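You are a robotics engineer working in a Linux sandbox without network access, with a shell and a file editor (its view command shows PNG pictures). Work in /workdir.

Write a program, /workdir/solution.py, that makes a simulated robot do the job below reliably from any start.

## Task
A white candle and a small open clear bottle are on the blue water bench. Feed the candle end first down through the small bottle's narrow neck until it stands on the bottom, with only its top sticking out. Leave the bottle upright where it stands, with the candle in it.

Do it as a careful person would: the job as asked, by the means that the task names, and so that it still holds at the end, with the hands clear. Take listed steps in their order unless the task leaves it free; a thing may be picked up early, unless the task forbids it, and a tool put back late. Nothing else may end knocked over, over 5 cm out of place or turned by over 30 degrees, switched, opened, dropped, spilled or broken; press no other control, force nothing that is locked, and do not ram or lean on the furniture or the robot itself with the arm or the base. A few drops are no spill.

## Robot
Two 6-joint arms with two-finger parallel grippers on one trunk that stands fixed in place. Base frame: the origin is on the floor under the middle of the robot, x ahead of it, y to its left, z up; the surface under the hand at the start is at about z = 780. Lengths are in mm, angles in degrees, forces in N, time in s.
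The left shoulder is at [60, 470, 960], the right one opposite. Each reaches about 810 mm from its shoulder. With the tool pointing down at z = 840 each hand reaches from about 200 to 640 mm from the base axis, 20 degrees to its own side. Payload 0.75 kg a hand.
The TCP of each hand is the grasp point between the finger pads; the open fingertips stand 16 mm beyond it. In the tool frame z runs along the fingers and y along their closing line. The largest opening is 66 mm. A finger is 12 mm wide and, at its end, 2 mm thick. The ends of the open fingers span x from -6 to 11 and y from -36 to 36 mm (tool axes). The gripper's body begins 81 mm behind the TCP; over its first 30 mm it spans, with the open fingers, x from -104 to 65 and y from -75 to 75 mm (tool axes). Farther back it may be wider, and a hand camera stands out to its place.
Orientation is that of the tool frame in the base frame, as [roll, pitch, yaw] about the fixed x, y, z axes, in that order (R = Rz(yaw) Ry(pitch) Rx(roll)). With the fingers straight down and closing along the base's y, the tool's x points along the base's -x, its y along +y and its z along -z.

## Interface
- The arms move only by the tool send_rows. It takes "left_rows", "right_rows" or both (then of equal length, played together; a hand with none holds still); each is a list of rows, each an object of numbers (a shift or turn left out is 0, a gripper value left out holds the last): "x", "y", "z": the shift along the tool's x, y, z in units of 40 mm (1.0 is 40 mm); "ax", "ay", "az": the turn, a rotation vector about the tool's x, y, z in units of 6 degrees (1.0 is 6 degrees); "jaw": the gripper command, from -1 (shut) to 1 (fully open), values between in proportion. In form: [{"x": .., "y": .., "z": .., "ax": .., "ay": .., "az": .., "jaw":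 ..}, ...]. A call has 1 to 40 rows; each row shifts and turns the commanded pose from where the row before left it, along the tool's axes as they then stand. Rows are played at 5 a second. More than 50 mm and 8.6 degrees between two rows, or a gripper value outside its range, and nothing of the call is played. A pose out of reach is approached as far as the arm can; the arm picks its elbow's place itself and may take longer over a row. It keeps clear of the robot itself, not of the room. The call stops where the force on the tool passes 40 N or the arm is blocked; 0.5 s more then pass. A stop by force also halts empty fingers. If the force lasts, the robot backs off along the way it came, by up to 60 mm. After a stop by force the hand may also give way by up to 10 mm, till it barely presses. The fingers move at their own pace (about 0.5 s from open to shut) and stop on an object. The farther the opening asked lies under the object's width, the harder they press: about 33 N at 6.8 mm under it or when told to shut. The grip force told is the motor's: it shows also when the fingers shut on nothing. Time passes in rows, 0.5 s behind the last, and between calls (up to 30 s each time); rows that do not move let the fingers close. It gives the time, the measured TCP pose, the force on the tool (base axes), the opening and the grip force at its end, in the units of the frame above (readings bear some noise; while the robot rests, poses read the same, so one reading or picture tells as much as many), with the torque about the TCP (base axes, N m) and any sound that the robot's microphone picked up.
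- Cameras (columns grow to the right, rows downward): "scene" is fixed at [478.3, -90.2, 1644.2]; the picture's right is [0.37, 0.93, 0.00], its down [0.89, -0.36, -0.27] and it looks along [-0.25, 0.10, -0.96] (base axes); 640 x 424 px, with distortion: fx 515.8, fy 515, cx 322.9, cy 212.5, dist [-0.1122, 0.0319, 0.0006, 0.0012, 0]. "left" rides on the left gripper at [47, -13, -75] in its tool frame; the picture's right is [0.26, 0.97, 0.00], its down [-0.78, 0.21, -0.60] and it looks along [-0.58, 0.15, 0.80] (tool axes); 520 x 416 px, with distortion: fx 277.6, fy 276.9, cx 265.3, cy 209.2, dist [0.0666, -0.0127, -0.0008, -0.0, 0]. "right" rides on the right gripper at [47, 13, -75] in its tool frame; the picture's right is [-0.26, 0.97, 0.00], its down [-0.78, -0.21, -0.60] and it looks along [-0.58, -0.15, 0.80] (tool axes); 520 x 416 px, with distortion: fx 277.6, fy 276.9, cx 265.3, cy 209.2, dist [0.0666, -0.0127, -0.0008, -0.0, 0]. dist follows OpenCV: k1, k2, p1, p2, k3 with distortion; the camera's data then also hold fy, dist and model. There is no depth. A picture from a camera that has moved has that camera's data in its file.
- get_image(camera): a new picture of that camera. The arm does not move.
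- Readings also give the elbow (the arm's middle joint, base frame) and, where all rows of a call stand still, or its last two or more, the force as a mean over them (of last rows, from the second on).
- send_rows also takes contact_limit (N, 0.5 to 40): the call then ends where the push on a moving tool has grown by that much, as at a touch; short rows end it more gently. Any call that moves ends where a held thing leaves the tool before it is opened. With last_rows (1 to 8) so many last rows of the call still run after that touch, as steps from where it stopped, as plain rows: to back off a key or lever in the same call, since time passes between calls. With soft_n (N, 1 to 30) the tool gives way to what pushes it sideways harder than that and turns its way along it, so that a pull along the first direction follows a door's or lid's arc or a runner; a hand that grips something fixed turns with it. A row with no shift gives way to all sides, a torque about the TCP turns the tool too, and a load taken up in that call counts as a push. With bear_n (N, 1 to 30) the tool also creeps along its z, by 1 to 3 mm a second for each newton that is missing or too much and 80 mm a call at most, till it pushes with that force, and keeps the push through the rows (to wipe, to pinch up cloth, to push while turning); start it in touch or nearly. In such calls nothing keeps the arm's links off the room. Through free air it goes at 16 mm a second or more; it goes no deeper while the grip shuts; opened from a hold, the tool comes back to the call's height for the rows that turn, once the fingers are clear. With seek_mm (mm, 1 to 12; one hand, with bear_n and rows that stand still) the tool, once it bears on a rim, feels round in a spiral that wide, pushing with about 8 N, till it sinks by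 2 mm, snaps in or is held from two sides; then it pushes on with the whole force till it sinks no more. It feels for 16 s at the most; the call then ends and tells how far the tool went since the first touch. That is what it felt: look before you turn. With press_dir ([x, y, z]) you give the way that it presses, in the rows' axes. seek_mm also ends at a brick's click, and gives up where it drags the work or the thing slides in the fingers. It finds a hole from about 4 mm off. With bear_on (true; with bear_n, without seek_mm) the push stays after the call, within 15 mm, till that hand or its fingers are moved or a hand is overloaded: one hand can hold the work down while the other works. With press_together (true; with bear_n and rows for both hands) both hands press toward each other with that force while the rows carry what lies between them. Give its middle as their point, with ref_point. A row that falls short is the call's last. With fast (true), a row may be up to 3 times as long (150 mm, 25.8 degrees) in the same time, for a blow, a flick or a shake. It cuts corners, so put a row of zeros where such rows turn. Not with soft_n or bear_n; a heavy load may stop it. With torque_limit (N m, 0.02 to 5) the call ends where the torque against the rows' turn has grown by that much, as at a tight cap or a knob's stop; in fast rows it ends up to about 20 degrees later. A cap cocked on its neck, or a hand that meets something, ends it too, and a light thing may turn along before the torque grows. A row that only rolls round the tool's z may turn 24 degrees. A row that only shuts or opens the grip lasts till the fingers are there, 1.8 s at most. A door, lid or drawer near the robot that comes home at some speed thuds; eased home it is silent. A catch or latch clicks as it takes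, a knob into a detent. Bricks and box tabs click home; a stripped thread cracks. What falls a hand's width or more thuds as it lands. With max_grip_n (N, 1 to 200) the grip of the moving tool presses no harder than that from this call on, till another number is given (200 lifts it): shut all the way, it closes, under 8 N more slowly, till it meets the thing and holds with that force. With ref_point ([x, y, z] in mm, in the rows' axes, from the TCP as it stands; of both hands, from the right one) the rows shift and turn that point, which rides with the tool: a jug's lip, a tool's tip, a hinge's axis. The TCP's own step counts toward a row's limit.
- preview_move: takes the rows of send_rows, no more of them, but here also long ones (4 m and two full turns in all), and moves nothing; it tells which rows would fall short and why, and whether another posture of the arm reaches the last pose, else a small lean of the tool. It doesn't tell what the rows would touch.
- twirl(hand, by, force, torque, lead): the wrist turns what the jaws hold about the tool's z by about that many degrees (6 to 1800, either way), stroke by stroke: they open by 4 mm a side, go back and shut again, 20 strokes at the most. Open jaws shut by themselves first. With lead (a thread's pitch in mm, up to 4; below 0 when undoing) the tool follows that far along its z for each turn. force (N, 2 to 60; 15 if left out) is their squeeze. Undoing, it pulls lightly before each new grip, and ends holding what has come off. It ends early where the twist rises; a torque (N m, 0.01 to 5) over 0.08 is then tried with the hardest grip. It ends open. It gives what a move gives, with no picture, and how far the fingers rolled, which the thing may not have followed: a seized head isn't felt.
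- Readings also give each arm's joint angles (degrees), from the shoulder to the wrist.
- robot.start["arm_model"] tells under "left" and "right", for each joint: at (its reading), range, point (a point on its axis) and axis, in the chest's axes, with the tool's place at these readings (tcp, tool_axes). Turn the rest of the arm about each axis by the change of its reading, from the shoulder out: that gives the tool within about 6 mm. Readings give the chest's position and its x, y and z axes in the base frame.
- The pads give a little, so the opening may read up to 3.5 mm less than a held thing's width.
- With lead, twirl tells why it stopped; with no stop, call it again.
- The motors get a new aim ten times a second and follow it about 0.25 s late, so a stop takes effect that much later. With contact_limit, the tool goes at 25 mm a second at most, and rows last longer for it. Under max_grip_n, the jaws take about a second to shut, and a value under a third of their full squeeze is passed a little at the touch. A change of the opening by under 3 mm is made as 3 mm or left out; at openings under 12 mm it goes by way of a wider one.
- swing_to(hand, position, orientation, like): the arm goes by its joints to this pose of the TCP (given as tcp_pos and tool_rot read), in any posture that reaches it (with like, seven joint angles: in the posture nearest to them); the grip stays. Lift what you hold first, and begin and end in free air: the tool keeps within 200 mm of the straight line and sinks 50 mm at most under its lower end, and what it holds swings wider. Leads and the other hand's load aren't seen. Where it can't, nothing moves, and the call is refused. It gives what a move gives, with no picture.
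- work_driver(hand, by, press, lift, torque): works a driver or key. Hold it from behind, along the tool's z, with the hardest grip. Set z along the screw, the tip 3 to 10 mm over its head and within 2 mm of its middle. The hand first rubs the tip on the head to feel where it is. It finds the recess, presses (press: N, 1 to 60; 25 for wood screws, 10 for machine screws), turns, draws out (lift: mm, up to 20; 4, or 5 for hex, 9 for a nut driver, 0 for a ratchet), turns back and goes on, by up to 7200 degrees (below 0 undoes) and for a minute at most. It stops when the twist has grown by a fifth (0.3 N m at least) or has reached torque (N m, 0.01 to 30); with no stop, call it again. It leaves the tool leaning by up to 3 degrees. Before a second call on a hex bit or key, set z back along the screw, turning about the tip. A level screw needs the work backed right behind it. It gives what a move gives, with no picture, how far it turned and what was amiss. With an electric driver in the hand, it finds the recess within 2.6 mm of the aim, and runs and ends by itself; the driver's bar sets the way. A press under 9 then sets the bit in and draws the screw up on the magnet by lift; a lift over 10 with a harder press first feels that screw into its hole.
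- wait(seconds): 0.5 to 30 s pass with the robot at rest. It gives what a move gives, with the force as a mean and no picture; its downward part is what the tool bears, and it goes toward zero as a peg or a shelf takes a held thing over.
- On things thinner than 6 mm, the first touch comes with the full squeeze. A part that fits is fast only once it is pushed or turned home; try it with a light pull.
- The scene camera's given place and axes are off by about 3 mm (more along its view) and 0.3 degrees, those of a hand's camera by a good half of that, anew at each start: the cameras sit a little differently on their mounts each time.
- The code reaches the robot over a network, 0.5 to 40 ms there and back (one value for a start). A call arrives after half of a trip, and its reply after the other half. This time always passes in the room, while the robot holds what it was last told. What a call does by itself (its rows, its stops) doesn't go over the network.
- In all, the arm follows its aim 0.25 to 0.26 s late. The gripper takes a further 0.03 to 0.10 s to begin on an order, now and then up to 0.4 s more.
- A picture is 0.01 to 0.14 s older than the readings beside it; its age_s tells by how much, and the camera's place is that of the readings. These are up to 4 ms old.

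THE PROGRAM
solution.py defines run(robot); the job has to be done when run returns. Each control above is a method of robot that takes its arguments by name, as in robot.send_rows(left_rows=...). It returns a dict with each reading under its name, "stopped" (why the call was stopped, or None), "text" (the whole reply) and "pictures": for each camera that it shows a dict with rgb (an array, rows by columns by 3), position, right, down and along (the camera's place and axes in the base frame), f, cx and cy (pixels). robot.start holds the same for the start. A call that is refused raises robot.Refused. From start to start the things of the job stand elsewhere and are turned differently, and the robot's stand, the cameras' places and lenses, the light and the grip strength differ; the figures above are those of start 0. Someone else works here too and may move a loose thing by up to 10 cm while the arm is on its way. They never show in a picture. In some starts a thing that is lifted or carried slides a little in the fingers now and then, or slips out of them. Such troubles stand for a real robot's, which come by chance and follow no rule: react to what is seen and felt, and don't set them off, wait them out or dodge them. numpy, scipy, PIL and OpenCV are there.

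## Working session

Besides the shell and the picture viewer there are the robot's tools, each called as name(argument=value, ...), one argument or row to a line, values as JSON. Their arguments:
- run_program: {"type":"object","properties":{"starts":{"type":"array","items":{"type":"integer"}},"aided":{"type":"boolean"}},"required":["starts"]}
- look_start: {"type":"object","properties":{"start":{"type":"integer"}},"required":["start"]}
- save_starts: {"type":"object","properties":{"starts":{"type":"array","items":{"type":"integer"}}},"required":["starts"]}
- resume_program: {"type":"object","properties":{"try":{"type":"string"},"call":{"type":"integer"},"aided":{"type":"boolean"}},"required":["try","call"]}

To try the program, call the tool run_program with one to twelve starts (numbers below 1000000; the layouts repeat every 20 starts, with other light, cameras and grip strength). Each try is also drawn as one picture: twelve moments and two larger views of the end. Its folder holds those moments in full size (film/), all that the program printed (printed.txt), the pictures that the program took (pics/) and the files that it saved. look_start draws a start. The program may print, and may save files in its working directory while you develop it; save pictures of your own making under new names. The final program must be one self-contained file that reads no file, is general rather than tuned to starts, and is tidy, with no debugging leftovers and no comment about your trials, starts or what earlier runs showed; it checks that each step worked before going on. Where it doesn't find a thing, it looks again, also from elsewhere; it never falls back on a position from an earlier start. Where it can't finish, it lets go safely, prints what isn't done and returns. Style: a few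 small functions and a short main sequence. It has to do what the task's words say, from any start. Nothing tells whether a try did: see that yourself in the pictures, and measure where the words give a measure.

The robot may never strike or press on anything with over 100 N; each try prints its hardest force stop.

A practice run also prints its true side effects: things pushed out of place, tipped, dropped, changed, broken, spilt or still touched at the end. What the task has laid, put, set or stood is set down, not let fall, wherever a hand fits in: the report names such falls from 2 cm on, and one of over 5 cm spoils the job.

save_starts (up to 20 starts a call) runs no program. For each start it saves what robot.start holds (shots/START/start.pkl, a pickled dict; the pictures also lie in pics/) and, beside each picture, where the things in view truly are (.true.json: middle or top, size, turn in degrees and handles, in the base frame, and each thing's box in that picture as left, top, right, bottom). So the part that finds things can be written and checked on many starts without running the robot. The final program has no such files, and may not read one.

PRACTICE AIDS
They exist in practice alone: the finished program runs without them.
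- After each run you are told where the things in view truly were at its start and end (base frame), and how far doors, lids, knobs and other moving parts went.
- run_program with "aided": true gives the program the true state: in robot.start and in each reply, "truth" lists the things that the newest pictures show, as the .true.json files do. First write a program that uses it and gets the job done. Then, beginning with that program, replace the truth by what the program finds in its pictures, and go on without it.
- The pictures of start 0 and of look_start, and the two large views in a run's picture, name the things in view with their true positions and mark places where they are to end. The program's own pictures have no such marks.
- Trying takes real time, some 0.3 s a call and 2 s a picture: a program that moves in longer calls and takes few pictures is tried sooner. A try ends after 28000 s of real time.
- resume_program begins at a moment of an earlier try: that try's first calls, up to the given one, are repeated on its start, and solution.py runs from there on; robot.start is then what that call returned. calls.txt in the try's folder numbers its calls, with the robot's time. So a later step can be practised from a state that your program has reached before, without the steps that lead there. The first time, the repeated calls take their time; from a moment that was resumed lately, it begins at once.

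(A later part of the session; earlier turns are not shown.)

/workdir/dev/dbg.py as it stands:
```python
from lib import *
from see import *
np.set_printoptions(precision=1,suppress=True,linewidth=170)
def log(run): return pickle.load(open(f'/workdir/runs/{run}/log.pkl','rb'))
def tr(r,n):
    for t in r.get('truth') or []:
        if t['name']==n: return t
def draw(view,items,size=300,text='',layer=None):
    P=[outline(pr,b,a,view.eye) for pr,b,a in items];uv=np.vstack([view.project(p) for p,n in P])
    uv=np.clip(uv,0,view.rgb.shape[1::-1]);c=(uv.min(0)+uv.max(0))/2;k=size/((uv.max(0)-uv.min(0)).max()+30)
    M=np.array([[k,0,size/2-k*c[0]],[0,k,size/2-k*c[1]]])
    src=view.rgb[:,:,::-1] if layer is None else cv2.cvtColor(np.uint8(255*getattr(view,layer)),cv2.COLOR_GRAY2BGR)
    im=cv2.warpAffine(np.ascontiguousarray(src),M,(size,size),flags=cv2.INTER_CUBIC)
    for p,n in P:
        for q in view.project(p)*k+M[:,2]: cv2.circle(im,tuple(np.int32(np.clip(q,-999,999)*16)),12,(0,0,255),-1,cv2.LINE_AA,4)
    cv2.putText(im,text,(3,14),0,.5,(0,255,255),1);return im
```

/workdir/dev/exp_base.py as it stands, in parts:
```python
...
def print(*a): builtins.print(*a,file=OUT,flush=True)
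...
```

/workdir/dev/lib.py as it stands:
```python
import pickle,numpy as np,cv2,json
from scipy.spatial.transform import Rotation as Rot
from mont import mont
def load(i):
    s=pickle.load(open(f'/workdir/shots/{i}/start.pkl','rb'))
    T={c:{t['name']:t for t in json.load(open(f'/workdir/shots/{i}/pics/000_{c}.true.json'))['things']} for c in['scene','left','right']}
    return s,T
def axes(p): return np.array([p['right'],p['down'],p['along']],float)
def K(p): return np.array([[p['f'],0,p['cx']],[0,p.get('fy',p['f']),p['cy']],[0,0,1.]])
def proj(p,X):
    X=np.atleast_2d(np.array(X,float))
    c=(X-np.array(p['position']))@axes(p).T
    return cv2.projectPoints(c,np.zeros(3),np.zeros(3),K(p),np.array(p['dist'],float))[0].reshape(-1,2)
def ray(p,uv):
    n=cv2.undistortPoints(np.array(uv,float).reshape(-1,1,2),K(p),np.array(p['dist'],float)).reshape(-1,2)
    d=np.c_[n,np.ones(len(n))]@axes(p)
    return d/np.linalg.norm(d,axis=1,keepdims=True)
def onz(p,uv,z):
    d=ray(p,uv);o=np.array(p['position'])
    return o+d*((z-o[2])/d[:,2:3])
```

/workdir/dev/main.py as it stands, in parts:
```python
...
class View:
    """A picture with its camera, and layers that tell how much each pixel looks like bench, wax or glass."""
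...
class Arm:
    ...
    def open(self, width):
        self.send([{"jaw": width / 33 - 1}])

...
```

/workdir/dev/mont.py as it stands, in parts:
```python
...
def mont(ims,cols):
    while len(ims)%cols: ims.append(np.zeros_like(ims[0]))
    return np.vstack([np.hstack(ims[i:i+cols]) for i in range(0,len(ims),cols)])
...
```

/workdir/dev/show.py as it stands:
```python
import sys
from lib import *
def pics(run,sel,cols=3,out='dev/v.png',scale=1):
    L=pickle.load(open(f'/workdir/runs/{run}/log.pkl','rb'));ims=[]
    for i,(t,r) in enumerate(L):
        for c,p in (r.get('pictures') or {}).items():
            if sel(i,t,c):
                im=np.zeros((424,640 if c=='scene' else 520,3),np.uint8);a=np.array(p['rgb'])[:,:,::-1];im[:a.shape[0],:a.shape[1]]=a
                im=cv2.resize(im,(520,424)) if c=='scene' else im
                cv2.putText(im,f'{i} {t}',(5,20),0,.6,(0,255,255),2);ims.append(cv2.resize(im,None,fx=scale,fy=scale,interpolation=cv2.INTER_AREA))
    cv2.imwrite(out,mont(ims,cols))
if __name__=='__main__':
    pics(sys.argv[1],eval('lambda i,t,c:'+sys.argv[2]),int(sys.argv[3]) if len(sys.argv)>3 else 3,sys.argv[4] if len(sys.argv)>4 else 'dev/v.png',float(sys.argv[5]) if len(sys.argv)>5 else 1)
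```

resume_program(
  try="009_start6",
  call=15,
  aided=true,
)

```text
start 6: the program ran to its end; ended at 26 s after 6 calls; force stops 0; side effects: none; picture: runs/010_start6/film.png
truly, at the start (base frame, mm): candle middle [370.0, 120.0, 789.0], turned 0.0 degrees; school bottle top [383.0, -97.0, 784.0], turned 70.0 degrees; school water bottle middle [383.0, -97.0, 860.0], turned 70.0 degrees; urn tap lever middle [485.0, -290.0, 953.0], turned to 0.0 degrees (shut 0.0, open 60.0); bottle cap middle [350.0, -220.0, 788.0], turned -90.0 degrees; urn heat dial middle [532.0, -230.0, 831.0], turned to 180.0 degrees (shut 180.0, open 0.0); hand-wash bucket tap middle [545.0, 370.0, 1009.0], turned to 0.0 degrees (shut 0.0, open 90.0); catch basin middle [470.0, 370.0, 815.0], turned 134.0 degrees; bottled water with its pump middle [657.0, 40.0, 960.0], turned -90.0 degrees; urn lid middle [641.0, -290.0, 1187.0], turned -90.0 degrees; urn middle [615.0, -290.0, 975.0], turned -90.0 degrees; hand-wash bucket middle [677.0, 370.0, 1080.0], turned -90.0 degrees
truly, at the end (base frame, mm): candle middle [367.0, 118.0, 789.0], turned 0.0 degrees; school bottle top [383.0, -97.0, 784.0], turned 70.0 degrees; school water bottle middle [383.0, -97.0, 860.0], turned 70.0 degrees; urn tap lever middle [485.0, -290.0, 953.0], turned to 0.0 degrees (shut 0.0, open 60.0); bottle cap middle [350.0, -220.0, 788.0], turned -90.0 degrees; urn heat dial middle [532.0, -230.0, 831.0], turned to 180.0 degrees (shut 180.0, open 0.0); catch basin middle [470.0, 370.0, 815.0], turned 134.0 degrees; bottled water with its pump middle [657.0, 40.0, 960.0], turned -90.0 degrees; urn lid middle [641.0, -290.0, 1187.0], turned -90.0 degrees; urn middle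 [615.0, -290.0, 975.0], turned -90.0 degrees; hand-wash bucket tap middle [545.0, 370.0, 1009.0], turned to 0.0 degrees (shut 0.0, open 90.0)
truly, parts that move: urn tap lever turns from 0 (shut) to 60 (open) degrees: 0 at the start, 0 to 0 on the way, 0 at the end; urn heat dial turns from 180 (shut) to 0 (open) degrees: 180 at the start, 180 to 180 on the way, 180 at the end; hand-wash bucket tap turns from 0 (shut) to 90 (open) degrees: 0 at the start, 0 to 0 on the way, 0 at the end
```

```bash
cd /workdir; cut -c1-170 runs/010_start6/out.txt; python3 dev/show.py 010_start6 "c=='left'" 4 dev/v.png 0.8
```

```text
1    TRUTH candle [368.0, 119.0, 789.0] -1.0 90
1    TRUTH school [383.0, -97.0, 860.0] 70.0 0
2 move l [367.3  41.8 804.7] calls 1 err [ 0.3  1.4 -7.7] [ 0.4 -0.1 -0.2] w 19.5 F [-7.5, 9.0, -4.1] t 21.9
2 [([369.0, 120.0, 790.0], -1.0, 90)]
3    TRUTH candle [369.0, 120.0, 790.0] -1.0 90
5 TROUBLE stopped in row 6 (left hand): the held thing left the tool; the commanded pose is now the measured one
6    TRUTH candle [367.0, 118.0, 789.0] 0.0 90
```

View /workdir/dev/v.png

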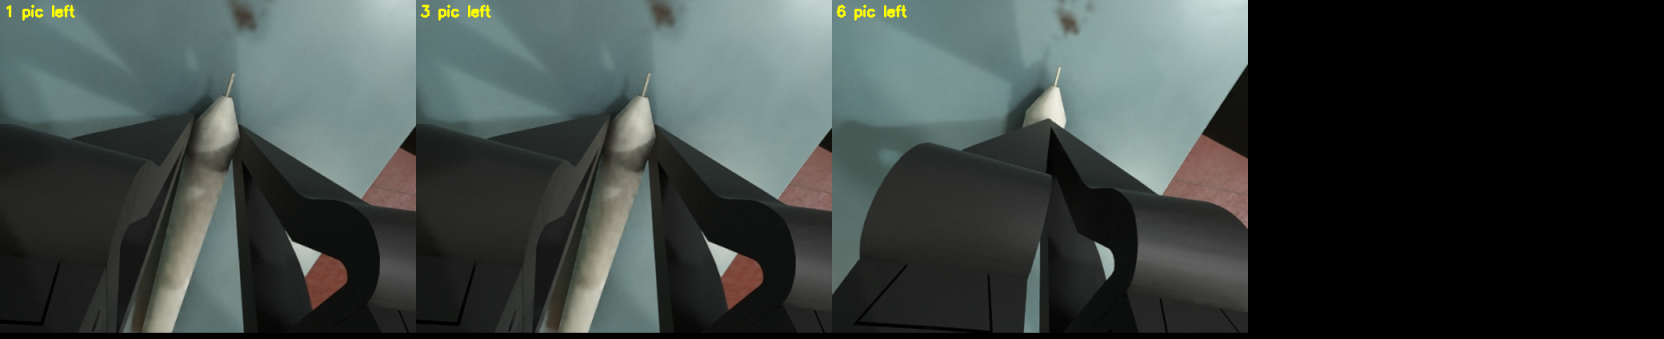

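```bash
cd /workdir/dev; python3 - <<'E'
from dbg import *
for run,rng in (('010_start6',range(0,7)),('009_start6',range(13,18)),('009_start8',range(14,19)),('009_start9',range(13,18))):
  L=log(run);print(run)
  for i in rng:
    t,r=L[i];print(i,t,r.get('t'),r.get('left_tcp_pos'),r.get('left_tool_rot'),r.get('left_gripper_width'),r.get('left_grasp_force'),r.get('left_wrist_force'),(r['stopped'] or '')[:18],[(x['centre'],x['tilt']) for x in r.get('truth') or [] if x['name']=='candle'])
print(log('010_start6')[5][1]['text'])
E
```

```text
010_start6
0 start 20.5 [367.3, 41.8, 796.7] [-179.9, -7.2, -91.9] 19.5 19.9 [-10.0, 11.5, 10.5]  [([368.0, 119.0, 789.0], 90)]
1 pic left None None None None None None  [([368.0, 119.0, 789.0], 90)]
2 send_rows 21.9 [367.6, 43.2, 797.0] [-179.8, -6.8, -92.1] 19.5 19.8 [-7.5, 9.0, -4.1]  [([369.0, 120.0, 790.0], 90)]
3 pic left None None None None None None  [([369.0, 120.0, 790.0], 90)]
4 send_rows 23.6 [365.0, 46.0, 797.9] [179.2, -5.9, -91.8] 19.5 19.9 [-0.9, 1.3, -10.7]  [([366.0, 123.0, 792.0], 91)]
5 send_rows 26.1 [367.3, 41.2, 816.9] [179.9, -7.5, -91.7] 0.0 15.6 [-1.5, 2.0, 0.1] stopped in row 6 ( [([367.0, 118.0, 789.0], 90)]
6 pic left None None None None None None  [([367.0, 118.0, 789.0], 90)]
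009_start6
13 send_rows 19.3 [372.1, 44.2, 797.2] [-179.3, -7.1, -91.9] 46.2 0.4 [0.4, 3.3, 14.5]  [([370.0, 120.0, 789.0], 90)]
14 pic left None None None None None None  [([370.0, 120.0, 789.0], 90)]
15 send_rows 20.5 [367.4, 41.8, 796.9] [-179.9, -7.2, -91.9] 19.5 20.0 [-10.0, 11.1, 10.4]  [([368.0, 119.0, 789.0], 90)]
16 send_rows 22.6 [367.9, 43.2, 885.3] [-179.7, -6.8, -92.2] 0.0 15.8 [-2.7, 2.9, -0.8] stopped in row 6 ( [([369.0, 118.0, 789.0], 90)]
17 send_rows 24.2 [367.8, 43.1, 885.3] [-179.7, -6.8, -92.2] 65.9 0.0 [1.6, -2.4, 1.1]  [([369.0, 118.0, 789.0], 90)]
009_start8
14 send_rows 20.6 [325.3, 44.0, 794.4] [-179.9, -3.7, -94.4] 45.6 0.1 [4.4, -3.0, 12.9]  [([320.0, 120.0, 789.0], 90)]
15 pic left None None None None None None  [([320.0, 120.0, 789.0], 90)]
16 send_rows 21.6 [326.8, 43.9, 793.5] [-179.7, -3.8, -94.4] 19.4 34.0 [-1.1, 1.4, 8.9]  [([323.0, 120.0, 789.0], 90)]
17 send_rows 24.1 [323.3, 44.0, 918.8] [179.9, -3.7, -94.4] 0.0 24.8 [4.9, -9.4, 2.9] stopped in row 7 ( [([320.0, 111.0, 789.0], 90)]
18 send_rows 25.2 [322.9, 44.7, 919.0] [179.8, -3.6, -94.4] 65.9 0.0 [-5.1, 6.9, -3.2]  [([320.0, 111.0, 789.0], 90)]
009_start9
13 send_rows 19.4 [373.3, 46.5, 794.9] [-179.4, -5.3, -92.2] 46.3 1.1 [8.3, -6.7, 14.8]  [([370.0, 120.0, 789.0], 90)]
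14 pic left None None None None None None  [([370.0, 120.0, 789.0], 90)]
15 send_rows 20.4 [371.8, 45.7, 794.9] [-179.6, -5.5, -92.2] 19.5 26.9 [1.0, 0.9, 13.8]  [([370.0, 120.0, 789.0], 90)]
16 send_rows 22.7 [370.5, 45.2, 898.3] [179.6, -5.2, -92.4] 0.0 20.9 [0.2, -0.3, 0.7] stopped in row 6 ( [([368.0, 116.0, 789.0], 90)]
17 send_rows 23.8 [370.7, 45.3, 898.2] [179.7, -5.1, -92.4] 65.7 0.0 [-1.2, -0.1, 0.7]  [([368.0, 116.0, 789.0], 90)]
t: 26.1
left_tcp_pos: [367.3, 41.2, 816.9]
left_tool_rot: [179.9, -7.5, -91.7]
left_wrist_force: [-1.5, 2.0, 0.1]
left_wrist_torque: [-0.15, -0.02, 0.01]
left_gripper_width: 0.0
left_grasp_force: 15.6
left_joint angles: [52.6, 40.3, 0.0, 76.6, 5.7, 57.4, 138.0]
left_elbow: [205.9, 280.0, 1150.1]
right_tcp_pos: [290.8, -253.8, 1056.6]
right_tool_rot: [-180.0, 9.1, -119.8]
right_wrist_force: [-3.3, -3.2, -2.4]
right_wrist_torque: [0.19, -0.37, -0.04]
right_gripper_width: 65.9
right_grasp_force: 0.1
right_joint angles: [41.2, -13.8, 0.0, 106.0, 3.0, 79.2, -19.4]
right_elbow: [50.0, -478.9, 1265.9]
left joints allow a turn about the tool's z of: [310.0, -30.0]
chest position: [0.2, 0.1, 960.0]
chest axes: [[1.0, 0.0, 0.0], [0.0, 1.0, 0.0], [0.0, 0.0, 1.0]]
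stopped in row 6 (left hand): the held thing left the tool; the commanded pose is now the measured one
```

```bash
cd /workdir/dev; cat > a17.py <<'E'
from dbg import *
import glob,main as M
ims=[];Q={}
for d in sorted(glob.glob('/workdir/runs/009_start*')):
    F=pickle.load(open(d+'/fits.pkl','rb'));L=pickle.load(open(d+'/log.pkl','rb'));out=[];o2=[]
    for i,layer,a,r,cams in F:
        if L[i][0]=='pic left':
            out.append('%d:%.2f'%(a[3][2],r[2]))
            if r[2]<0.8 and len(ims)<12:
                v=M.View(L[i][1]['pictures']['left'],3);v.rgb=L[i][1]['pictures']['left']['rgb'];v.wax=v.layers['wax']
                ims+=[draw(v,[(M.CANDLE,r[0],r[1])],300,f'{d[-3:]} {i} {r[2]:.2f}'),draw(v,[(M.CANDLE,r[0],r[1])],300,'','wax')]
        if L[i][0]=='pic right' and layer=='glass': o2.append('%.2f'%r[2])
    print(d[-7:],' '.join(out[:12]),'\n      bottle',' '.join(o2[:22]))
cv2.imwrite('v.png',mont(ims,6))
E
python3 a17.py
```

```text
_start0 969:1.00 865:0.98 820:0.93 795:0.86 
      bottle 0.99 1.00 1.00 1.00 1.00 0.91 0.92 0.91 0.91 0.91 0.92 0.92 0.85 0.83 0.86 0.80 0.80 0.91 0.92
_start1 965:1.00 867:0.98 819:0.93 819:0.95 799:0.89 
      bottle 1.00 1.00 1.00 0.90 0.91 0.91 0.90 0.91 0.91 0.87 0.93 0.84 0.85 0.84 0.82 0.91 0.92
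start13 971:0.99 865:0.97 820:0.94 797:0.91 
      bottle 0.99 1.00 1.00 0.92 0.91 0.91 0.92 0.92 0.91 0.91 0.93 0.89 0.91 0.89 0.83 0.92 0.91
start14 969:1.00 866:0.97 818:0.94 794:0.85 
      bottle 1.00 1.00 1.00 0.91 0.91 0.91 0.91 0.92 0.91 0.88 0.92 0.93 0.87 0.89 0.84 0.92 0.92
start18 972:1.00 865:1.00 819:1.00 798:0.95 973:1.00 863:1.00 818:1.00 798:0.95 971:1.00 867:1.00 819:0.99 817:1.00 
      bottle 0.99 0.99 0.99 0.99 0.98 0.99 0.96 1.00
start19 970:1.00 864:0.97 820:0.93 794:0.82 
      bottle 0.98 0.99 1.00 0.91 0.92 0.91 0.91 0.92 0.91 0.89 0.92 0.88 0.90 0.87 0.84 0.91 0.92
_start3 971:0.99 865:0.96 819:0.95 796:0.86 
      bottle 0.98 1.00 1.00 0.93 0.91 0.92 0.91 0.92 0.91 0.86 0.92 0.88 0.89 0.91 0.82 0.92 0.92
_start6 969:1.00 866:0.99 818:0.92 797:0.71 972:1.00 865:0.98 818:0.90 796:0.69 970:1.00 867:0.98 819:0.94 796:0.81 
      bottle 1.00 1.00 1.00 1.00 1.00 0.92 0.92 0.92 0.92 0.92 0.91 0.91 0.93 0.86 0.92 0.91 0.84 0.93 0.92
_start8 969:1.00 866:0.97 819:0.93 794:0.92 970:1.00 867:0.98 819:0.95 794:0.92 
      bottle 1.00 1.00 1.00 0.99 0.91 0.91 0.92 0.92 0.91 0.91 0.91 0.92 0.93 0.91 0.89 0.86 0.85 0.90 0.92 0.91
_start9 970:1.00 868:0.98 818:0.94 794:0.90 968:1.00 866:0.99 819:0.93 794:0.91 
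      bottle 1.00 1.00 1.00 1.00 0.91 0.91 0.92 0.91 0.92 0.91 0.89 0.92 0.84 0.89 0.87 0.82 0.92 0.92
```

View /workdir/dev/v.png

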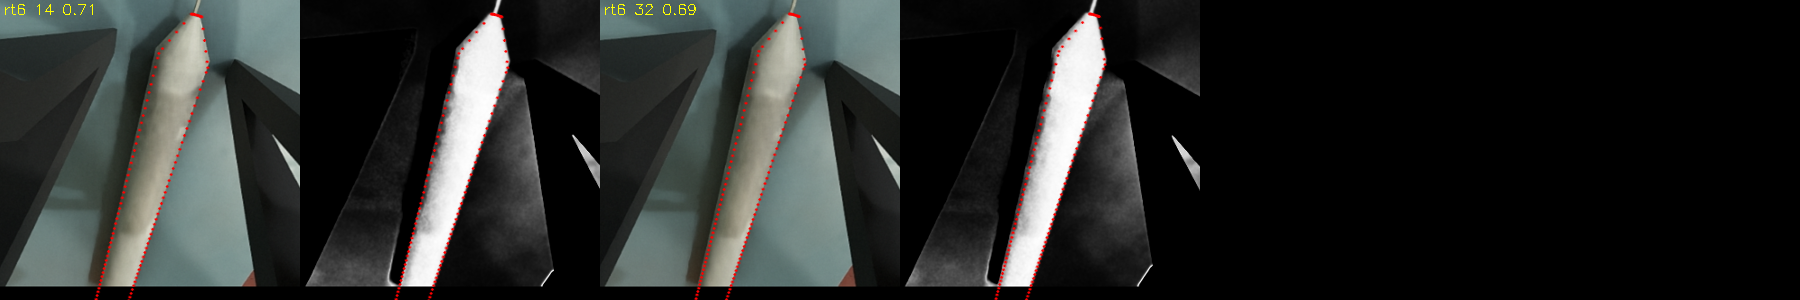

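```bash
cd /workdir && cat dev/main.py && cat dev/wrap.py && cat dev/mk.sh
```

```text
"""Feeds a candle, end first, into a small bottle: one hand holds it, the other hand's camera guides it."""
import cv2
import numpy as np
from scipy.ndimage import map_coordinates
from scipy.spatial.transform import Rotation

UP = np.array([0.0, 0.0, 1.0])
BENCH, FLOOR, RIM = 780.0, 784.0, 940.0  # heights of the bench, the bottle's inner bottom and its mouth
CANDLE = np.array([[0, 0], [0, 10.5], [184, 10.5], [202, 2], [202, 0]])  # (way along the axis, radius)
BOTTLE = np.array([[0, 0], [0, 32.6], [110, 32.6], [138, 20], [160, 20], [160, 0]])
HOLD = 176.0  # from the candle's flat end to the fingers, which so stay above the bottle's mouth
LEAN = 0.14  # slope of the fingers toward the wick as they take the candle
JOINTS = [0, 1, 3, 4, 5, 6]
PLAY = np.radians([0.1, 1.1, 0.38, 0.1, 0.14, 0.1])  # by how much friction keeps each joint behind its aim


class Trouble(Exception):
    """A step did not work."""


# ---------------------------------------------------------------- geometry

def unit(vector):
    return np.asarray(vector, float) / np.linalg.norm(vector, axis=-1, keepdims=True)


def apart(a, b):
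    """Level distance between two points."""
    return np.hypot(*(a - b)[:2])


def heading(degrees):
    return np.array([np.cos(np.radians(degrees)), np.sin(np.radians(degrees)), 0.0])


def bearing(vector):
    return np.degrees(np.arctan2(vector[1], vector[0]))


def turn(vector):
    return Rotation.from_rotvec(vector).as_matrix()


def turn_vector(rotation):
    return Rotation.from_matrix(rotation).as_rotvec()


def swing(a, b):
    """The least rotation that takes direction a to direction b."""
    return Rotation.from_quat(np.r_[np.cross(a, b), 1 + a @ b]).as_matrix()


def frame(z, x):
    """The tool's axes, with the fingers along z and the camera on the side of x."""
    y = unit(np.cross(z, x))
    return np.c_[np.cross(y, unit(z)), y, unit(z)]


# ---------------------------------------------------------------- seeing

class View:
    """A picture with its camera, and layers that tell how much each pixel looks like bench, wax or glass."""

    def __init__(self, picture, slack):
        self.slack = slack  # degrees by which the camera's given axes may be off
        self.eye = np.array(picture["position"], float)
        self.axes = np.array([picture[key] for key in ("right", "down", "along")], float)
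        self.focal = np.array([picture["f"], picture.get("fy", picture["f"])])
        self.centre = np.array([picture["cx"], picture["cy"]])
        self.dist = np.array(picture.get("dist", np.zeros(5)), float)
        r, g, b = np.log(cv2.GaussianBlur(np.float32(picture["rgb"]), (0, 0), 0.8) + 4).transpose(2, 0, 1)
        red, yellow = r - g, g - b
        blue = (red < -0.12) & (red > -0.4) & (np.abs(yellow) < 0.12) & (g > 4.5)
        cast = np.median([red[blue], yellow[blue]], axis=1) if blue.mean() > 0.03 else (-0.21, 0.01)
        red, yellow, lit = red - cast[0], yellow - cast[1], np.clip((g - 4.1) / 0.4, 0, 1)
        self.layers = {
            "bench": lit * np.exp(-(red / 0.15) ** 2 - (yellow / 0.12) ** 2),
            "wax": lit * np.exp(-((red - 0.21) / 0.13) ** 2 - ((yellow - 0.07) / 0.18) ** 2),
            "glass": lit * np.exp(-((red - 0.055) / 0.11) ** 2 - ((yellow - 0.085) / 0.06) ** 2),
        }

    def project(self, points):
        seen = (points - self.eye) @ self.axes.T
        xy = seen[..., :2] / np.maximum(seen[..., 2:], 1)
        r2 = np.minimum((xy ** 2).sum(-1, keepdims=True), 2)
        k1, k2, p1, p2, k3 = self.dist
        skew = np.array([p2, p1])
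        xy = xy * (1 + r2 * (k1 + r2 * (k2 + r2 * k3)) + 2 * (xy @ skew)[..., None]) + r2 * skew
        return xy * self.focal + self.centre

    def sample(self, layer, points):
        """The layer's values at points in space; NaN outside the picture."""
        pixels = self.project(points)
        return map_coordinates(self.layers[layer], [pixels[..., 1], pixels[..., 0]], order=1, cval=np.nan)

    def patches(self, layer, height):
        """Middle, long axis, length and breadth of each patch in the layer, were it lying at that height."""
        mask = cv2.morphologyEx(np.uint8(self.layers[layer] > 0.5), cv2.MORPH_OPEN, np.ones((3, 3)))
        for contour in cv2.findContours(mask, cv2.RETR_LIST, cv2.CHAIN_APPROX_NONE)[0]:
            if cv2.contourArea(contour) > 150:
                flat = cv2.undistortPoints((contour - self.centre) / self.focal, np.eye(3), self.dist)[:, 0]
                rays = np.c_[flat, np.ones(len(flat))] @ self.axes
                points = self.eye + rays * (height - self.eye[2]) / np.minimum(rays[:, 2:], -0.05)
                middle, sides, angle = cv2.minAreaRect(np.float32(points[:, :2]))
                if 150 < middle[0] < 600 and abs(middle[1]) < 500:
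                    yield np.r_[middle, height], heading(angle + 90 * (sides[1] > sides[0])), max(sides), min(sides)


def outline(profile, base, axis, eye):
    """Points and outward normals on the silhouette of a round thing, as seen from the eye."""
    along = (eye - base) @ axis
    across = eye - base - along * axis
    off, u = np.linalg.norm(across), unit(across)
    v = np.cross(axis, u)
    steps = np.diff(profile, axis=0)
    faces = unit(np.c_[-steps[:, 1], steps[:, 0]])
    points, tangents = [], []
    for (s, r), step, (ns, nr) in zip(profile, steps, faces):
        cos = (r * nr - (along - s) * ns) / (off * nr) if nr else 2
        for side in (-1, 1) if abs(cos) < 1 else ():
            ray = cos * u + side * np.sqrt(1 - cos ** 2) * v
            k = np.arange(2, step[0], 4)[:, None] / step[0]
            points.append(base + (s + k * step[0]) * axis + (r + k * step[1]) * ray)
            tangents.append(side * (0 * k + step[0] * axis + step[1] * ray))
    for (s, r), before, after in zip(profile[1:], faces, faces[1:]):
        angle = np.linspace(0, 2 * np.pi, int(20 * r ** 0.4), endpoint=False)[:, None]
        ray = np.cos(angle) * u + np.sin(angle) * v
        facing = [(along - s) * ns + (off * np.cos(angle[:, 0]) - r) * nr > 0 for ns, nr in (before, after)]
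        edge = (facing[0] != facing[1]) & (before[0] < after[0])
        points.append((base + s * axis + r * ray)[edge])
        tangents.append((np.cross(axis, ray) * np.where(facing[0], -1, 1)[:, None])[edge])
    points = np.vstack(points)
    return points, unit(np.cross(points - eye, np.vstack(tangents)))


def edges(view, layer, points, normals, reach):
    """How many pixels outside each outline point the layer falls most steeply, by how much, and a pixel's size."""
    pixel = np.linalg.norm(points - view.eye, axis=1) / view.focal[0]
    t = np.arange(-reach - 2.5, reach + 2.6, 0.5)
    line = view.sample(layer, points[:, None] + (normals * pixel[:, None])[:, None] * t[:, None])
    fall = np.nan_to_num(line[:, :-10] - line[:, 10:]) + np.nan_to_num(line[:, 3:-7] - line[:, 7:-3])
    peak = fall.max(1, keepdims=True)
    near = np.abs(np.arange(fall.shape[1]) - fall.argmax(1)[:, None]) < 5
    weight = np.maximum(fall - 0.7 * peak, 0) * near + 1e-9
    return weight @ t[5:-5] / weight.sum(1), np.where(np.isnan(line[:, len(t) // 2]), np.nan, peak[:, 0] / 2), pixel


def rough_fit(views, layer, profile, base, axis, pivot, sigma):
    """The shift and turn, sought at random, that put most of the layer inside the outline and least outside."""
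    random, best, width = np.random.default_rng(0), np.zeros((1, 6)), sigma
    shapes = [[part[::2] for part in outline(profile, base, axis, view.eye)] for view in views]
    for gap in (6, 5, 4, 3):
        tries = best[0] + random.normal(size=(700, 6)) * width
        rots, score = turn(tries[:, 3:]).transpose(0, 2, 1), -0.008 * ((tries / sigma) ** 2).sum(1)
        for view, (points, normals) in zip(views, shapes):
            depth = np.minimum(gap * np.linalg.norm(points - view.eye, axis=1) / view.focal[0], profile[1, 1])
            inner, outer = (view.sample(layer, (points + k * depth[:, None] * normals - pivot) @ rots + pivot
                                        + tries[:, None, :3]) for k in (-1, 1))
            score += np.nan_to_num(inner - outer).mean(1)
        best = tries[np.argsort(-score)[:25]]
        width = 0.7 * best.std(0) + 0.03 * sigma
    return best[0]


def fit(views, layer, profile, base, axis, pivot, shift, degrees):
    """Shifts a round thing and turns it about the pivot, by about so much, till its outline lies on the edges.

    Gives its base, its axis, and the share of its outline that matches."""
    sigma = np.r_[np.broadcast_to(shift, 3), np.radians(np.broadcast_to(degrees, 3))]
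    x = rough_fit(views, layer, profile, base, axis, pivot, sigma)
    for reach in (8, 6, 4, 3, 3):
        rot, centre = turn(x[3:]), pivot + x[:3]
        rows, gaps, shares = [], [], []
        for view in views:
            points, normals = outline(profile, rot @ (base - pivot) + centre, rot @ axis, view.eye)
            gap, strength, pixel = edges(view, layer, points, normals, reach)
            found = strength > 0.2
            rows.append((np.c_[normals, np.cross(points - centre, normals)] / pixel[:, None])[found])
            gaps.append(gap[found])
            shares.append((found & (np.abs(gap) < 1.5)).sum() / max(np.isfinite(strength).sum(), len(gap) / 2))
        rows, gaps, change = np.vstack(rows), np.concatenate(gaps), np.zeros(6)
        for _ in range(4):
            weighted = rows.T / (1 + ((gaps - rows @ change) / (reach / 3)) ** 2)
            change = np.linalg.solve(weighted @ rows + np.diag(sigma ** -2), weighted @ gaps - x / sigma ** 2)
        x = x + change
    rot = turn(x[3:])
    return rot @ (base - pivot) + pivot + x[:3], rot @ axis, min(shares)


def find_candle(view):
    """The flat end and the direction to the wick of the lying candle, or None."""
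    fits = [fit([view], "wax", CANDLE, middle - 98 * axis, axis, middle, [6, 6, 3 * view.slack], [view.slack, view.slack, 2])
            for middle, way, length, breadth in view.patches("wax", BENCH + 9)
            if 150 < length < 280 and 10 < breadth < 40 for axis in (way, -way)]
    base, axis, match = max(fits, key=lambda found: found[2], default=(None, None, 0))
    return (np.r_[base[:2], BENCH + 9], unit(axis * [1, 1, 0])) if match > 0.9 else None


def find_bottle(view):
    """The foot of the standing bottle, or None."""
    fits = [fit([view], "glass", BOTTLE, middle - 75 * UP, UP, middle, [10, 10, 3 * view.slack], view.slack)
            for middle, _, length, breadth in view.patches("glass", BENCH + 75)
            if 50 < length < 320 and 45 < breadth < 130]
    foot, _, match = max(fits, key=lambda found: found[2], default=(None, None, 0))
    return np.r_[foot[:2], BENCH] if match > 0.55 else None


# ---------------------------------------------------------------- moving

class Arm:
    """One arm: straight moves that allow for the joints' friction, its fingers and its camera."""

    def __init__(self, robot, name):
        model, chest = robot.start["arm_model"][name], np.array(robot.start["chest position"])
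        self.robot, self.name, self.side = robot, name, 1 if name == "left" else -1
        self.zero, self.limits = np.radians(model["at"])[JOINTS], np.radians(model["range"])[JOINTS].T
        self.points, self.axes = np.array(model["point"])[JOINTS] + chest, unit(np.array(model["axis"])[JOINTS])
        self.tool = np.array(model["tcp"]) + chest, Rotation.from_matrix(np.transpose(model["tool_axes"])).as_matrix()
        self.shoulder, self.lead = self.points[1], np.zeros(6)
        self.read(robot.start)

    def read(self, reply):
        self.joints = np.radians(reply[self.name + "_joint angles"])[JOINTS]
        self.pos = np.array(reply[self.name + "_tcp_pos"], float)
        self.rot = Rotation.from_euler("xyz", reply[self.name + "_tool_rot"], degrees=True).as_matrix()
        self.width = reply[self.name + "_gripper_width"]

    def chain(self, joints):
        """The tool's place and axes, and the joints' places and axes."""
        rot, shift, points, axes = np.eye(3), np.zeros(3), [], []
        for point, axis, step in zip(self.points, self.axes, turn(self.axes * (joints - self.zero)[:, None])):
            points.append(rot @ point + shift)
            axes.append(rot @ axis)
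            rot, shift = rot @ step, shift + rot @ (point - step @ point)
        return rot @ self.tool[0] + shift, rot @ self.tool[1], np.array(points), np.array(axes)

    def solve(self, pos, rot, joints):
        for _ in range(40):
            now_pos, now_rot, points, axes = self.chain(joints)
            error = np.r_[pos - now_pos, 200 * turn_vector(rot @ now_rot.T)]
            if np.linalg.norm(error) < 0.05:
                return joints
            slope = np.c_[np.cross(axes, now_pos - points), 200 * axes]
            step = np.linalg.solve(slope @ slope.T + 25 * np.eye(6), slope @ error)
            joints = np.clip(joints + step * min(1, 0.3 / np.abs(step).max()), *(self.limits + [[0.05], [-0.05]]))
        raise Trouble(f"the {self.name} arm does not reach {pos.round()}")

    def path(self, pos, rot, step):
        """Joint angles along the straight way to the pose."""
        start_pos, start_rot = self.chain(self.joints)[:2]
        vector, path = turn_vector(rot @ start_rot.T), [self.joints]
        count = int(max(np.linalg.norm(pos - start_pos) / step, np.degrees(np.linalg.norm(vector)) / 6)) + 1
        for k in np.arange(1, count + 1) / count:
            path.append(self.solve(start_pos + k * (pos - start_pos), turn(k * vector) @ start_rot, path[-1]))
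        return path[1:]

    def rows(self, path):
        """Rows that aim each joint a little ahead of the path, the way it is going."""
        at, aims = self.joints, [self.joints + self.lead]
        for joints in path:
            going = np.abs(joints - at) > np.radians(0.08)
            self.lead = np.where(going, np.sign(joints - at) * PLAY, self.lead)
            aims += [at + self.lead] * (len(aims) == 1)
            at = np.where(going, joints, at)
            aims.append(at + self.lead)
        poses = [self.chain(aim)[:2] for aim in aims]
        for (pos, rot), (next_pos, next_rot) in zip(poses, poses[1:]):
            vector = turn_vector(rot.T @ next_rot)
            count = int(max(np.linalg.norm(next_pos - pos) / 48, np.degrees(np.linalg.norm(vector)) / 8.3)) + 1
            for k in range(count):
                values = np.r_[(next_pos - pos) @ rot @ turn(vector * k / count) / 40, np.degrees(vector) / 6] / count
                yield dict(zip(("x", "y", "z", "ax", "ay", "az"), values.tolist()))
        yield {"x": 0.0}

    def send(self, rows):
        for first in range(0, len(rows), 40):
            reply = self.robot.send_rows(**{self.name + "_rows": rows[first:first + 40]})
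            self.read(reply)
            if reply["stopped"]:
                self.lead = np.zeros(6)
                raise Trouble(reply["stopped"])

    def move(self, pos, rot=None, within=15.0, step=25.0):
< truncated lines 285-302 >
...ef open(self, width):
        self.send([{"jaw": width / 33 - 1}])

    def holds(self):
        return 14 < self.width < 24

    def look(self):
        return View(self.robot.get_image(camera=self.name)["pictures"][self.name], 3.0)

    def spare(self, pos, fingers):
        """How much easy reach is left with the tool there and its fingers pointing that way."""
        return 580 - np.linalg.norm(pos - 200 * fingers - self.shoulder, axis=-1)

    def leant(self, pos, rot):
        """These axes of the tool, leant outward as far as it takes to reach pos with ease."""
        hinge = unit(np.cross(pos - self.shoulder, UP))
        leans = [turn(hinge * angle) @ rot for angle in np.radians(range(0, 50, 3))]
        return next((lean for lean in leans if self.spare(pos, lean[:, 2]) > 0), leans[-1])

    def roll(self):
        """Where the camera is round the hanging tool, from outward; the wrist cannot pass outward."""
        return (bearing(self.rot[:, 0]) - bearing(self.pos - self.shoulder)) % 360

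    def downward(self, pos, way):
        """The tool's axes for taking a thing at pos, with the camera as nearly toward way as the wrist allows."""
        outward, roll = bearing(pos - self.shoulder), self.roll()
        way = heading(outward + np.clip(roll + (bearing(way) - outward - roll + 180) % 360 - 180, 13, 347))
        return frame(LEAN * way - UP, way)

    def park(self, x=260, y=330):
        pos = np.array([x, self.side * y, 1080.0])
        self.rise(1030)
        self.move(pos, frame(-UP, self.shoulder - pos))


# ---------------------------------------------------------------- the job

def views_of_bench(robot, arms):
    """The fixed camera's view, then views from the hands at several places."""
    yield View(robot.get_image(camera="scene")["pictures"]["scene"], 0.5)
    for y in (250, 120):
        for arm in arms:
            arm.park(200, y)
            yield arm.look()


def survey(robot, arms):
    """The bottle's foot, the lying candle (None if there is none), and the view that showed the candle."""
    bottle = candle = shown = None
    for arm in arms:
        arm.park()
    for view in views_of_bench(robot, arms):
        bottle = find_bottle(view) if bottle is None else bottle
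        if candle is None:
            candle, shown = find_candle(view), view
        if bottle is not None and candle is not None:
            break
    if bottle is None:
        raise Trouble("no standing bottle is to be seen")
    return bottle, candle, shown


def watch(watcher, bottle, angle):
    """A view of the bottle from aside, set right by the bottle's standing upright; None if it is not there."""
    way = heading(-watcher.side * angle)
    place = bottle - 190 * way + 280 * UP
    if np.linalg.norm(watcher.pos - place) > 15:
        watcher.move(place, watcher.leant(place, frame(0.18 * way - UP, -way)))
    view = watcher.look()
    foot, axis, match = fit([view], "glass", BOTTLE, bottle, UP, watcher.pos, 6, 4)
    level = swing(axis, UP)
    if match < 0.7 or apart(watcher.pos + level @ (foot - watcher.pos), bottle) > 35:
        return None
    view.eye, view.axes = bottle + level @ (view.eye - foot), view.axes @ level.T
    return view


def watch_twice(watcher, bottle):
    """Two such views from different sides, the nearer first."""
    angles = sorted((10, 60), key=lambda angle: apart(watcher.pos, bottle - 190 * heading(-watcher.side * angle)))
    views = [watch(watcher, bottle, angle) for angle in angles]
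    return None if None in views else views


def room(holder, grip, axis, bottle):
    """By how much the hand can take the lying candle at grip, within reach and with its body clear of the bottle."""
    x, y = (bottle - grip) @ axis, (bottle - grip) @ np.cross(UP, axis)
    gap = np.hypot(np.maximum(np.abs(x + 27) - 90, 0), np.maximum(np.abs(y) - 75, 0)) - 45
    return np.minimum(gap, holder.spare(grip, unit(LEAN * axis - UP)))


def close_look(holder, base, axis):
    """The lying candle as the hand's camera sees it, and the rotation that takes out the hand's unread tilt."""
    seen, way, match = fit([holder.look()], "wax", CANDLE, base, axis, holder.pos, 8, 4)
    if match < 0.7 or apart(seen + 100 * way, base + 100 * axis) > 45:
        raise Trouble("the candle is not where it was")
    level = swing(way, unit(way * [1, 1, 0]))
    return holder.pos + level @ (seen - holder.pos), level @ way, level


def pick(holder, watcher, candle, bottle, hold):
    """Grips the lying candle that far from its flat end, the fingertips on the bench."""
    (base, axis), level = candle, np.eye(3)
    holder.open(46)
    for height in (980, 865, 820, 820, 820):
        pos = np.r_[(base + hold * axis)[:2], height]
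        rot = level.T @ holder.downward(pos, axis)
        holder.move(pos, holder.leant(pos, rot) if height > 850 else rot, within=15 if height > 850 else 3)
        if height > RIM and watch(watcher, bottle, 60) is None:
            raise Trouble("the bottle is not where it was")
        base, axis, level = close_look(holder, base, axis)
        if height < 850 and apart(base + hold * axis, holder.pos) < 5:
            break
    for height in (790, 786, 782):
        if holder.sink(np.r_[(base + hold * axis)[:2], height], rot):
            break
    base, axis, _ = close_look(holder, base, axis)
    if abs((holder.pos - base) @ axis - hold) > 6:
        raise Trouble("the fingers came down beside their place on the candle")
    holder.open(0)
    if not holder.holds():
        raise Trouble("the fingers missed the candle")


def lay_down(holder, pos, rot):
    holder.move(pos + 18 * UP, rot, within=5)
    holder.sink(pos - 4 * UP, rot)
    holder.open(46)
    holder.rise(980)


def make_room(holder, watcher, candle, bottle, view):
    """Lays the candle a little aside, on free bench, where the hand has room to take it by its top."""
    base, axis = candle
    holds = [hold for hold in (100, 80, 120, 60, 140, 40, 25) if room(holder, base + hold * axis, axis, bottle) > 0]
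    if not holds:
        raise Trouble("the candle lies where the hand cannot take it")
    shifts = np.mgrid[-150:151:10, -150:151:10, 0:1].reshape(3, -1).T
    spots = shifts[:, None] + np.mgrid[-10:211:10, -25:26:10].reshape(2, -1).T @ [axis, np.cross(UP, axis)]
    own = (np.abs(spots @ axis - 100) < 115) & (np.abs(spots @ np.cross(UP, axis)) < 26)
    taken = 1 - (own | (view.sample("bench", base + spots) > 0.4)).mean(1)
    lack = sum(np.maximum(15 - room(holder, base + shifts + hold * axis, axis, bottle), 0) for hold in (holds[0], HOLD))
    shift = shifts[np.argmin(np.linalg.norm(shifts, axis=1) + 1000 * taken + 5 * lack)]
    pick(holder, watcher, candle, bottle, holds[0])
    pos, rot = holder.pos, holder.rot
    holder.move(pos + 20 * UP, rot, within=5)
    lay_down(holder, pos + shift, rot)


def stand_up(holder, bottle, trail):
    """Lifts the candle above the bottle's mouth and turns its flat end down; notes the poses in the trail."""
    spot, outward = holder.pos * [1, 1, 0] + 1000 * UP, bearing(holder.pos - holder.shoulder)
    near = spot - max(apart(spot, holder.shoulder) - 520, 0) * heading(outward)
    slant = -22 * holder.side  # keeps the wrist from lying straight, where it turns badly
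    rolls = np.linspace(holder.roll(), slant % 360, int(abs(slant % 360 - holder.roll()) / 60) + 1)[1:]
    poses = [(spot, holder.leant(spot, holder.rot))]
    poses += [(near, frame(-UP, heading(outward + roll))) for roll in rolls]
    poses += [(np.r_[spot[:2], RIM + 45 + HOLD], frame(heading(bearing(bottle - holder.shoulder) + slant) + LEAN * UP, UP))]
    trail.append((holder.pos, holder.rot))
    for pose in poses:
        holder.move(*pose)
        trail.append(pose)


def measure(views, base, axis):
    """The held candle's flat end and axis, from what the views show of it above the bottle's mouth."""
    sunk = (RIM - base[2]) / axis[2]
    shown = CANDLE if sunk < 0 else np.vstack([[sunk, CANDLE[1, 1]], CANDLE[2:]])
    pivot = base + (HOLD if sunk < 0 else (HOLD + sunk) / 2) * axis
    return fit(views, "wax", shown, base, axis, pivot, *((8, 5) if sunk < 0 else (4, 2)))


def next_height(base, axis, bottle):
    """To which height the candle's end may go next, going by how well it is in line with the bottle's neck."""
    off = apart(base + max(RIM - base[2], 0) * axis, bottle)
    if base[2] < RIM - 6 and off < 10:
        return base[2] - 50 if base[2] > FLOOR + 65 else FLOOR + 10 if base[2] > FLOOR + 20 else FLOOR - 4
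    if base[2] < RIM + 18 and off < 3 and axis[2] > np.cos(np.radians(2)):
        return RIM - 18
    return RIM + 12 if off < 15 else RIM + 28


def feed(robot, holder, watcher, bottle):
    """Brings the candle in line with the bottle and lowers it, look by look, till it stands on the bottom."""
    grip = np.array([8 * holder.rot[:, 2] - HOLD * UP, UP]) @ holder.rot  # its end and its axis in the tool's frame
    home, height = holder.pos, RIM + 45
    for _ in range(20):
        rot = swing(holder.rot @ grip[1], UP) @ holder.rot
        pos = np.r_[bottle[:2], height] - rot @ grip[0]
        if height > RIM:
            holder.rise(pos[2])
            holder.move(pos, rot, within=2 if height < RIM + 20 else 15)
        else:
            holder.sink(pos, rot)
        views = watch_twice(watcher, bottle)
        if views is None:
            holder.rise(home[2])
            holder.move(home)
            watcher.park()
            bottle = next((b for b in map(find_bottle, views_of_bench(robot, [watcher])) if b is not None), None)
            if bottle is None:
                raise Trouble("no standing bottle is to be seen")
            watcher.park()
            height = RIM + 45
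            continue
        base, axis, match = measure(views, holder.pos + holder.rot @ grip[0], holder.rot @ grip[1])
        if match < 0.4:
            raise Trouble("the held candle is not to be seen over the bottle")
        grip = np.array([base - holder.pos, axis]) @ holder.rot
        if height < FLOOR and base[2] < FLOOR + 5:
            return bottle
        height = next_height(base, axis, bottle)
    raise Trouble("the candle does not go down into the bottle")


def let_go(holder):
    holder.open(66)
    holder.move(holder.pos - 70 * holder.rot[:, 2] + 10 * UP)
    holder.rise(1150)


def stands_in(watcher, bottle):
    """Whether the bottle is upright, with the candle's top as far out of it as when it stands on the bottom."""
    views = watch_twice(watcher, bottle)
    if views is None:
        return False
    base, axis, match = measure(views, np.r_[bottle[:2], FLOOR], UP)
    return match > 0.6 and abs(base[2] - FLOOR) < 8 and apart(base + (RIM - FLOOR) * axis, bottle) < 12


def put_back(holder, trail):
    """Takes a candle that is still held back the way it came, and frees the hand."""
    if holder.holds() and trail:
        holder.rise(trail[-1][0][2])
        for pose in trail[:0:-1]:
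            holder.move(*pose)
        lay_down(holder, *trail[0])
    holder.open(66)


def attempt(robot, holder, watcher, trail):
    """One go at the job from whatever state the bench is in; tells whether the job is done."""
    bottle, candle, view = survey(robot, (holder, watcher))
    if candle is None:
        holder.park()
    elif room(holder, candle[0] + HOLD * candle[1], candle[1], bottle) < 0:
        make_room(holder, watcher, candle, bottle, view)
        return False
    else:
        pick(holder, watcher, candle, bottle, HOLD)
        stand_up(holder, bottle, trail)
        bottle = feed(robot, holder, watcher, bottle)
        let_go(holder)
    if not stands_in(watcher, bottle):
        raise Trouble("the candle is not to be seen standing in the bottle")
    return True


def run(robot):
    holder, watcher = Arm(robot, "left"), Arm(robot, "right")
    problem = "there is no room to take the candle"
    for _ in range(8):
        trail = []
        try:
            if attempt(robot, holder, watcher, trail):
                problem = None
                break
        except (Trouble, robot.Refused) as trouble:
            problem = trouble
            put_back(holder, trail)
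    watcher.park()
    holder.park()
    print(f"Not done: {problem}." if problem else "The candle stands in the bottle.")


# ======================= dev wrapper
import pickle as _pk, builtins as _bi, traceback as _tb
np.set_printoptions(precision=1, suppress=True, linewidth=200)
_LOG = []; _OUT = open('out.txt', 'w')
def _say(*a): _bi.print(len(_LOG) - 1, *a, file=_OUT, flush=True)
class _Proxy:
    def __init__(s, robot): s._r = robot; s.start = robot.start; s.Refused = robot.Refused; _LOG.append(('start', dict(robot.start))); s.last = {}
    def __getattr__(s, n):
        def f(**kw):
            r = getattr(s._r, n)(**kw); _LOG.append((('pic ' + kw['camera']) if n == 'get_image' else n, dict(r)))
            for t in r.get('truth') or []:
                if t['name'] in ('candle', 'school water bottle'):
                    v = (t['centre'], t['yaw'], t['tilt'])
                    if s.last.get(t['name']) != v and (n == 'get_image' or t['name'] != 'candle'): _say('   TRUTH', t['name'][:6], *v); s.last[t['name']] = v
            return r
        return f
def _short(x):
    if isinstance(x, np.ndarray): return str(x.round(2) * 100 if x.shape == (3,) and abs(np.linalg.norm(x) - 1) < 1e-3 else x) if x.size <= 3 else 'M'
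    if isinstance(x, (tuple, list)): return '(' + ' '.join(map(_short, x)) + ')'
    if isinstance(x, (float, np.floating)): return '%.2f' % x
    return str(x) if isinstance(x, (int, bool, np.bool_, str, type(None))) else type(x).__name__
def _trace(name, enter=False):
    g = globals()[name]
    def f(*a, **k):
        if enter: _say('==', name)
        r = g(*a, **k)
        if not enter: _say('  ', name, '->', _short(r))
        return r
    globals()[name] = f
for _n in ('find_candle', 'find_bottle', 'close_look', 'measure', 'next_height', 'stands_in'): _trace(_n)
for _n in ('survey', 'pick', 'make_room', 'stand_up', 'feed', 'let_go', 'put_back'): _trace(_n, True)
_fit = fit
def fit(views, layer, *a):
    r = _fit(views, layer, *a); _FITS.append((len(_LOG) - 1, layer, a, r, [(v.eye, v.axes) for v in views])); return r
_FITS = []
_move = Arm.move
def _mv(s, pos, rot=None, **k):
    n = len(_LOG); rot_ = s.rot if rot is None else rot
    _move(s, pos, rot, **k)
    _say('move', s.name[0], np.array(pos, float), 'calls', len(_LOG) - n, 'err', s.pos - pos, np.degrees(turn_vector(s.rot @ rot_.T)), 'w', s.width, 'F', _LOG[-1][1][s.name + '_wrist_force'], 't', _LOG[-1][1]['t'])
Arm.move = _mv
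_init = Trouble.__init__
def _ti(s, *a): _init(s, *a); _say('TROUBLE', *a)
Trouble.__init__ = _ti
_run = run
def run(robot):
    try: _run(_Proxy(robot))
    except Exception: _say(_tb.format_exc()); raise
    finally: _pk.dump(_LOG, open('log.pkl', 'wb')); _pk.dump(_FITS, open('fits.pkl', 'wb'))
cd /workdir; cat dev/main.py dev/wrap.py > solution.py; python3 -m py_compile solution.py && rm -rf __pycache__
```

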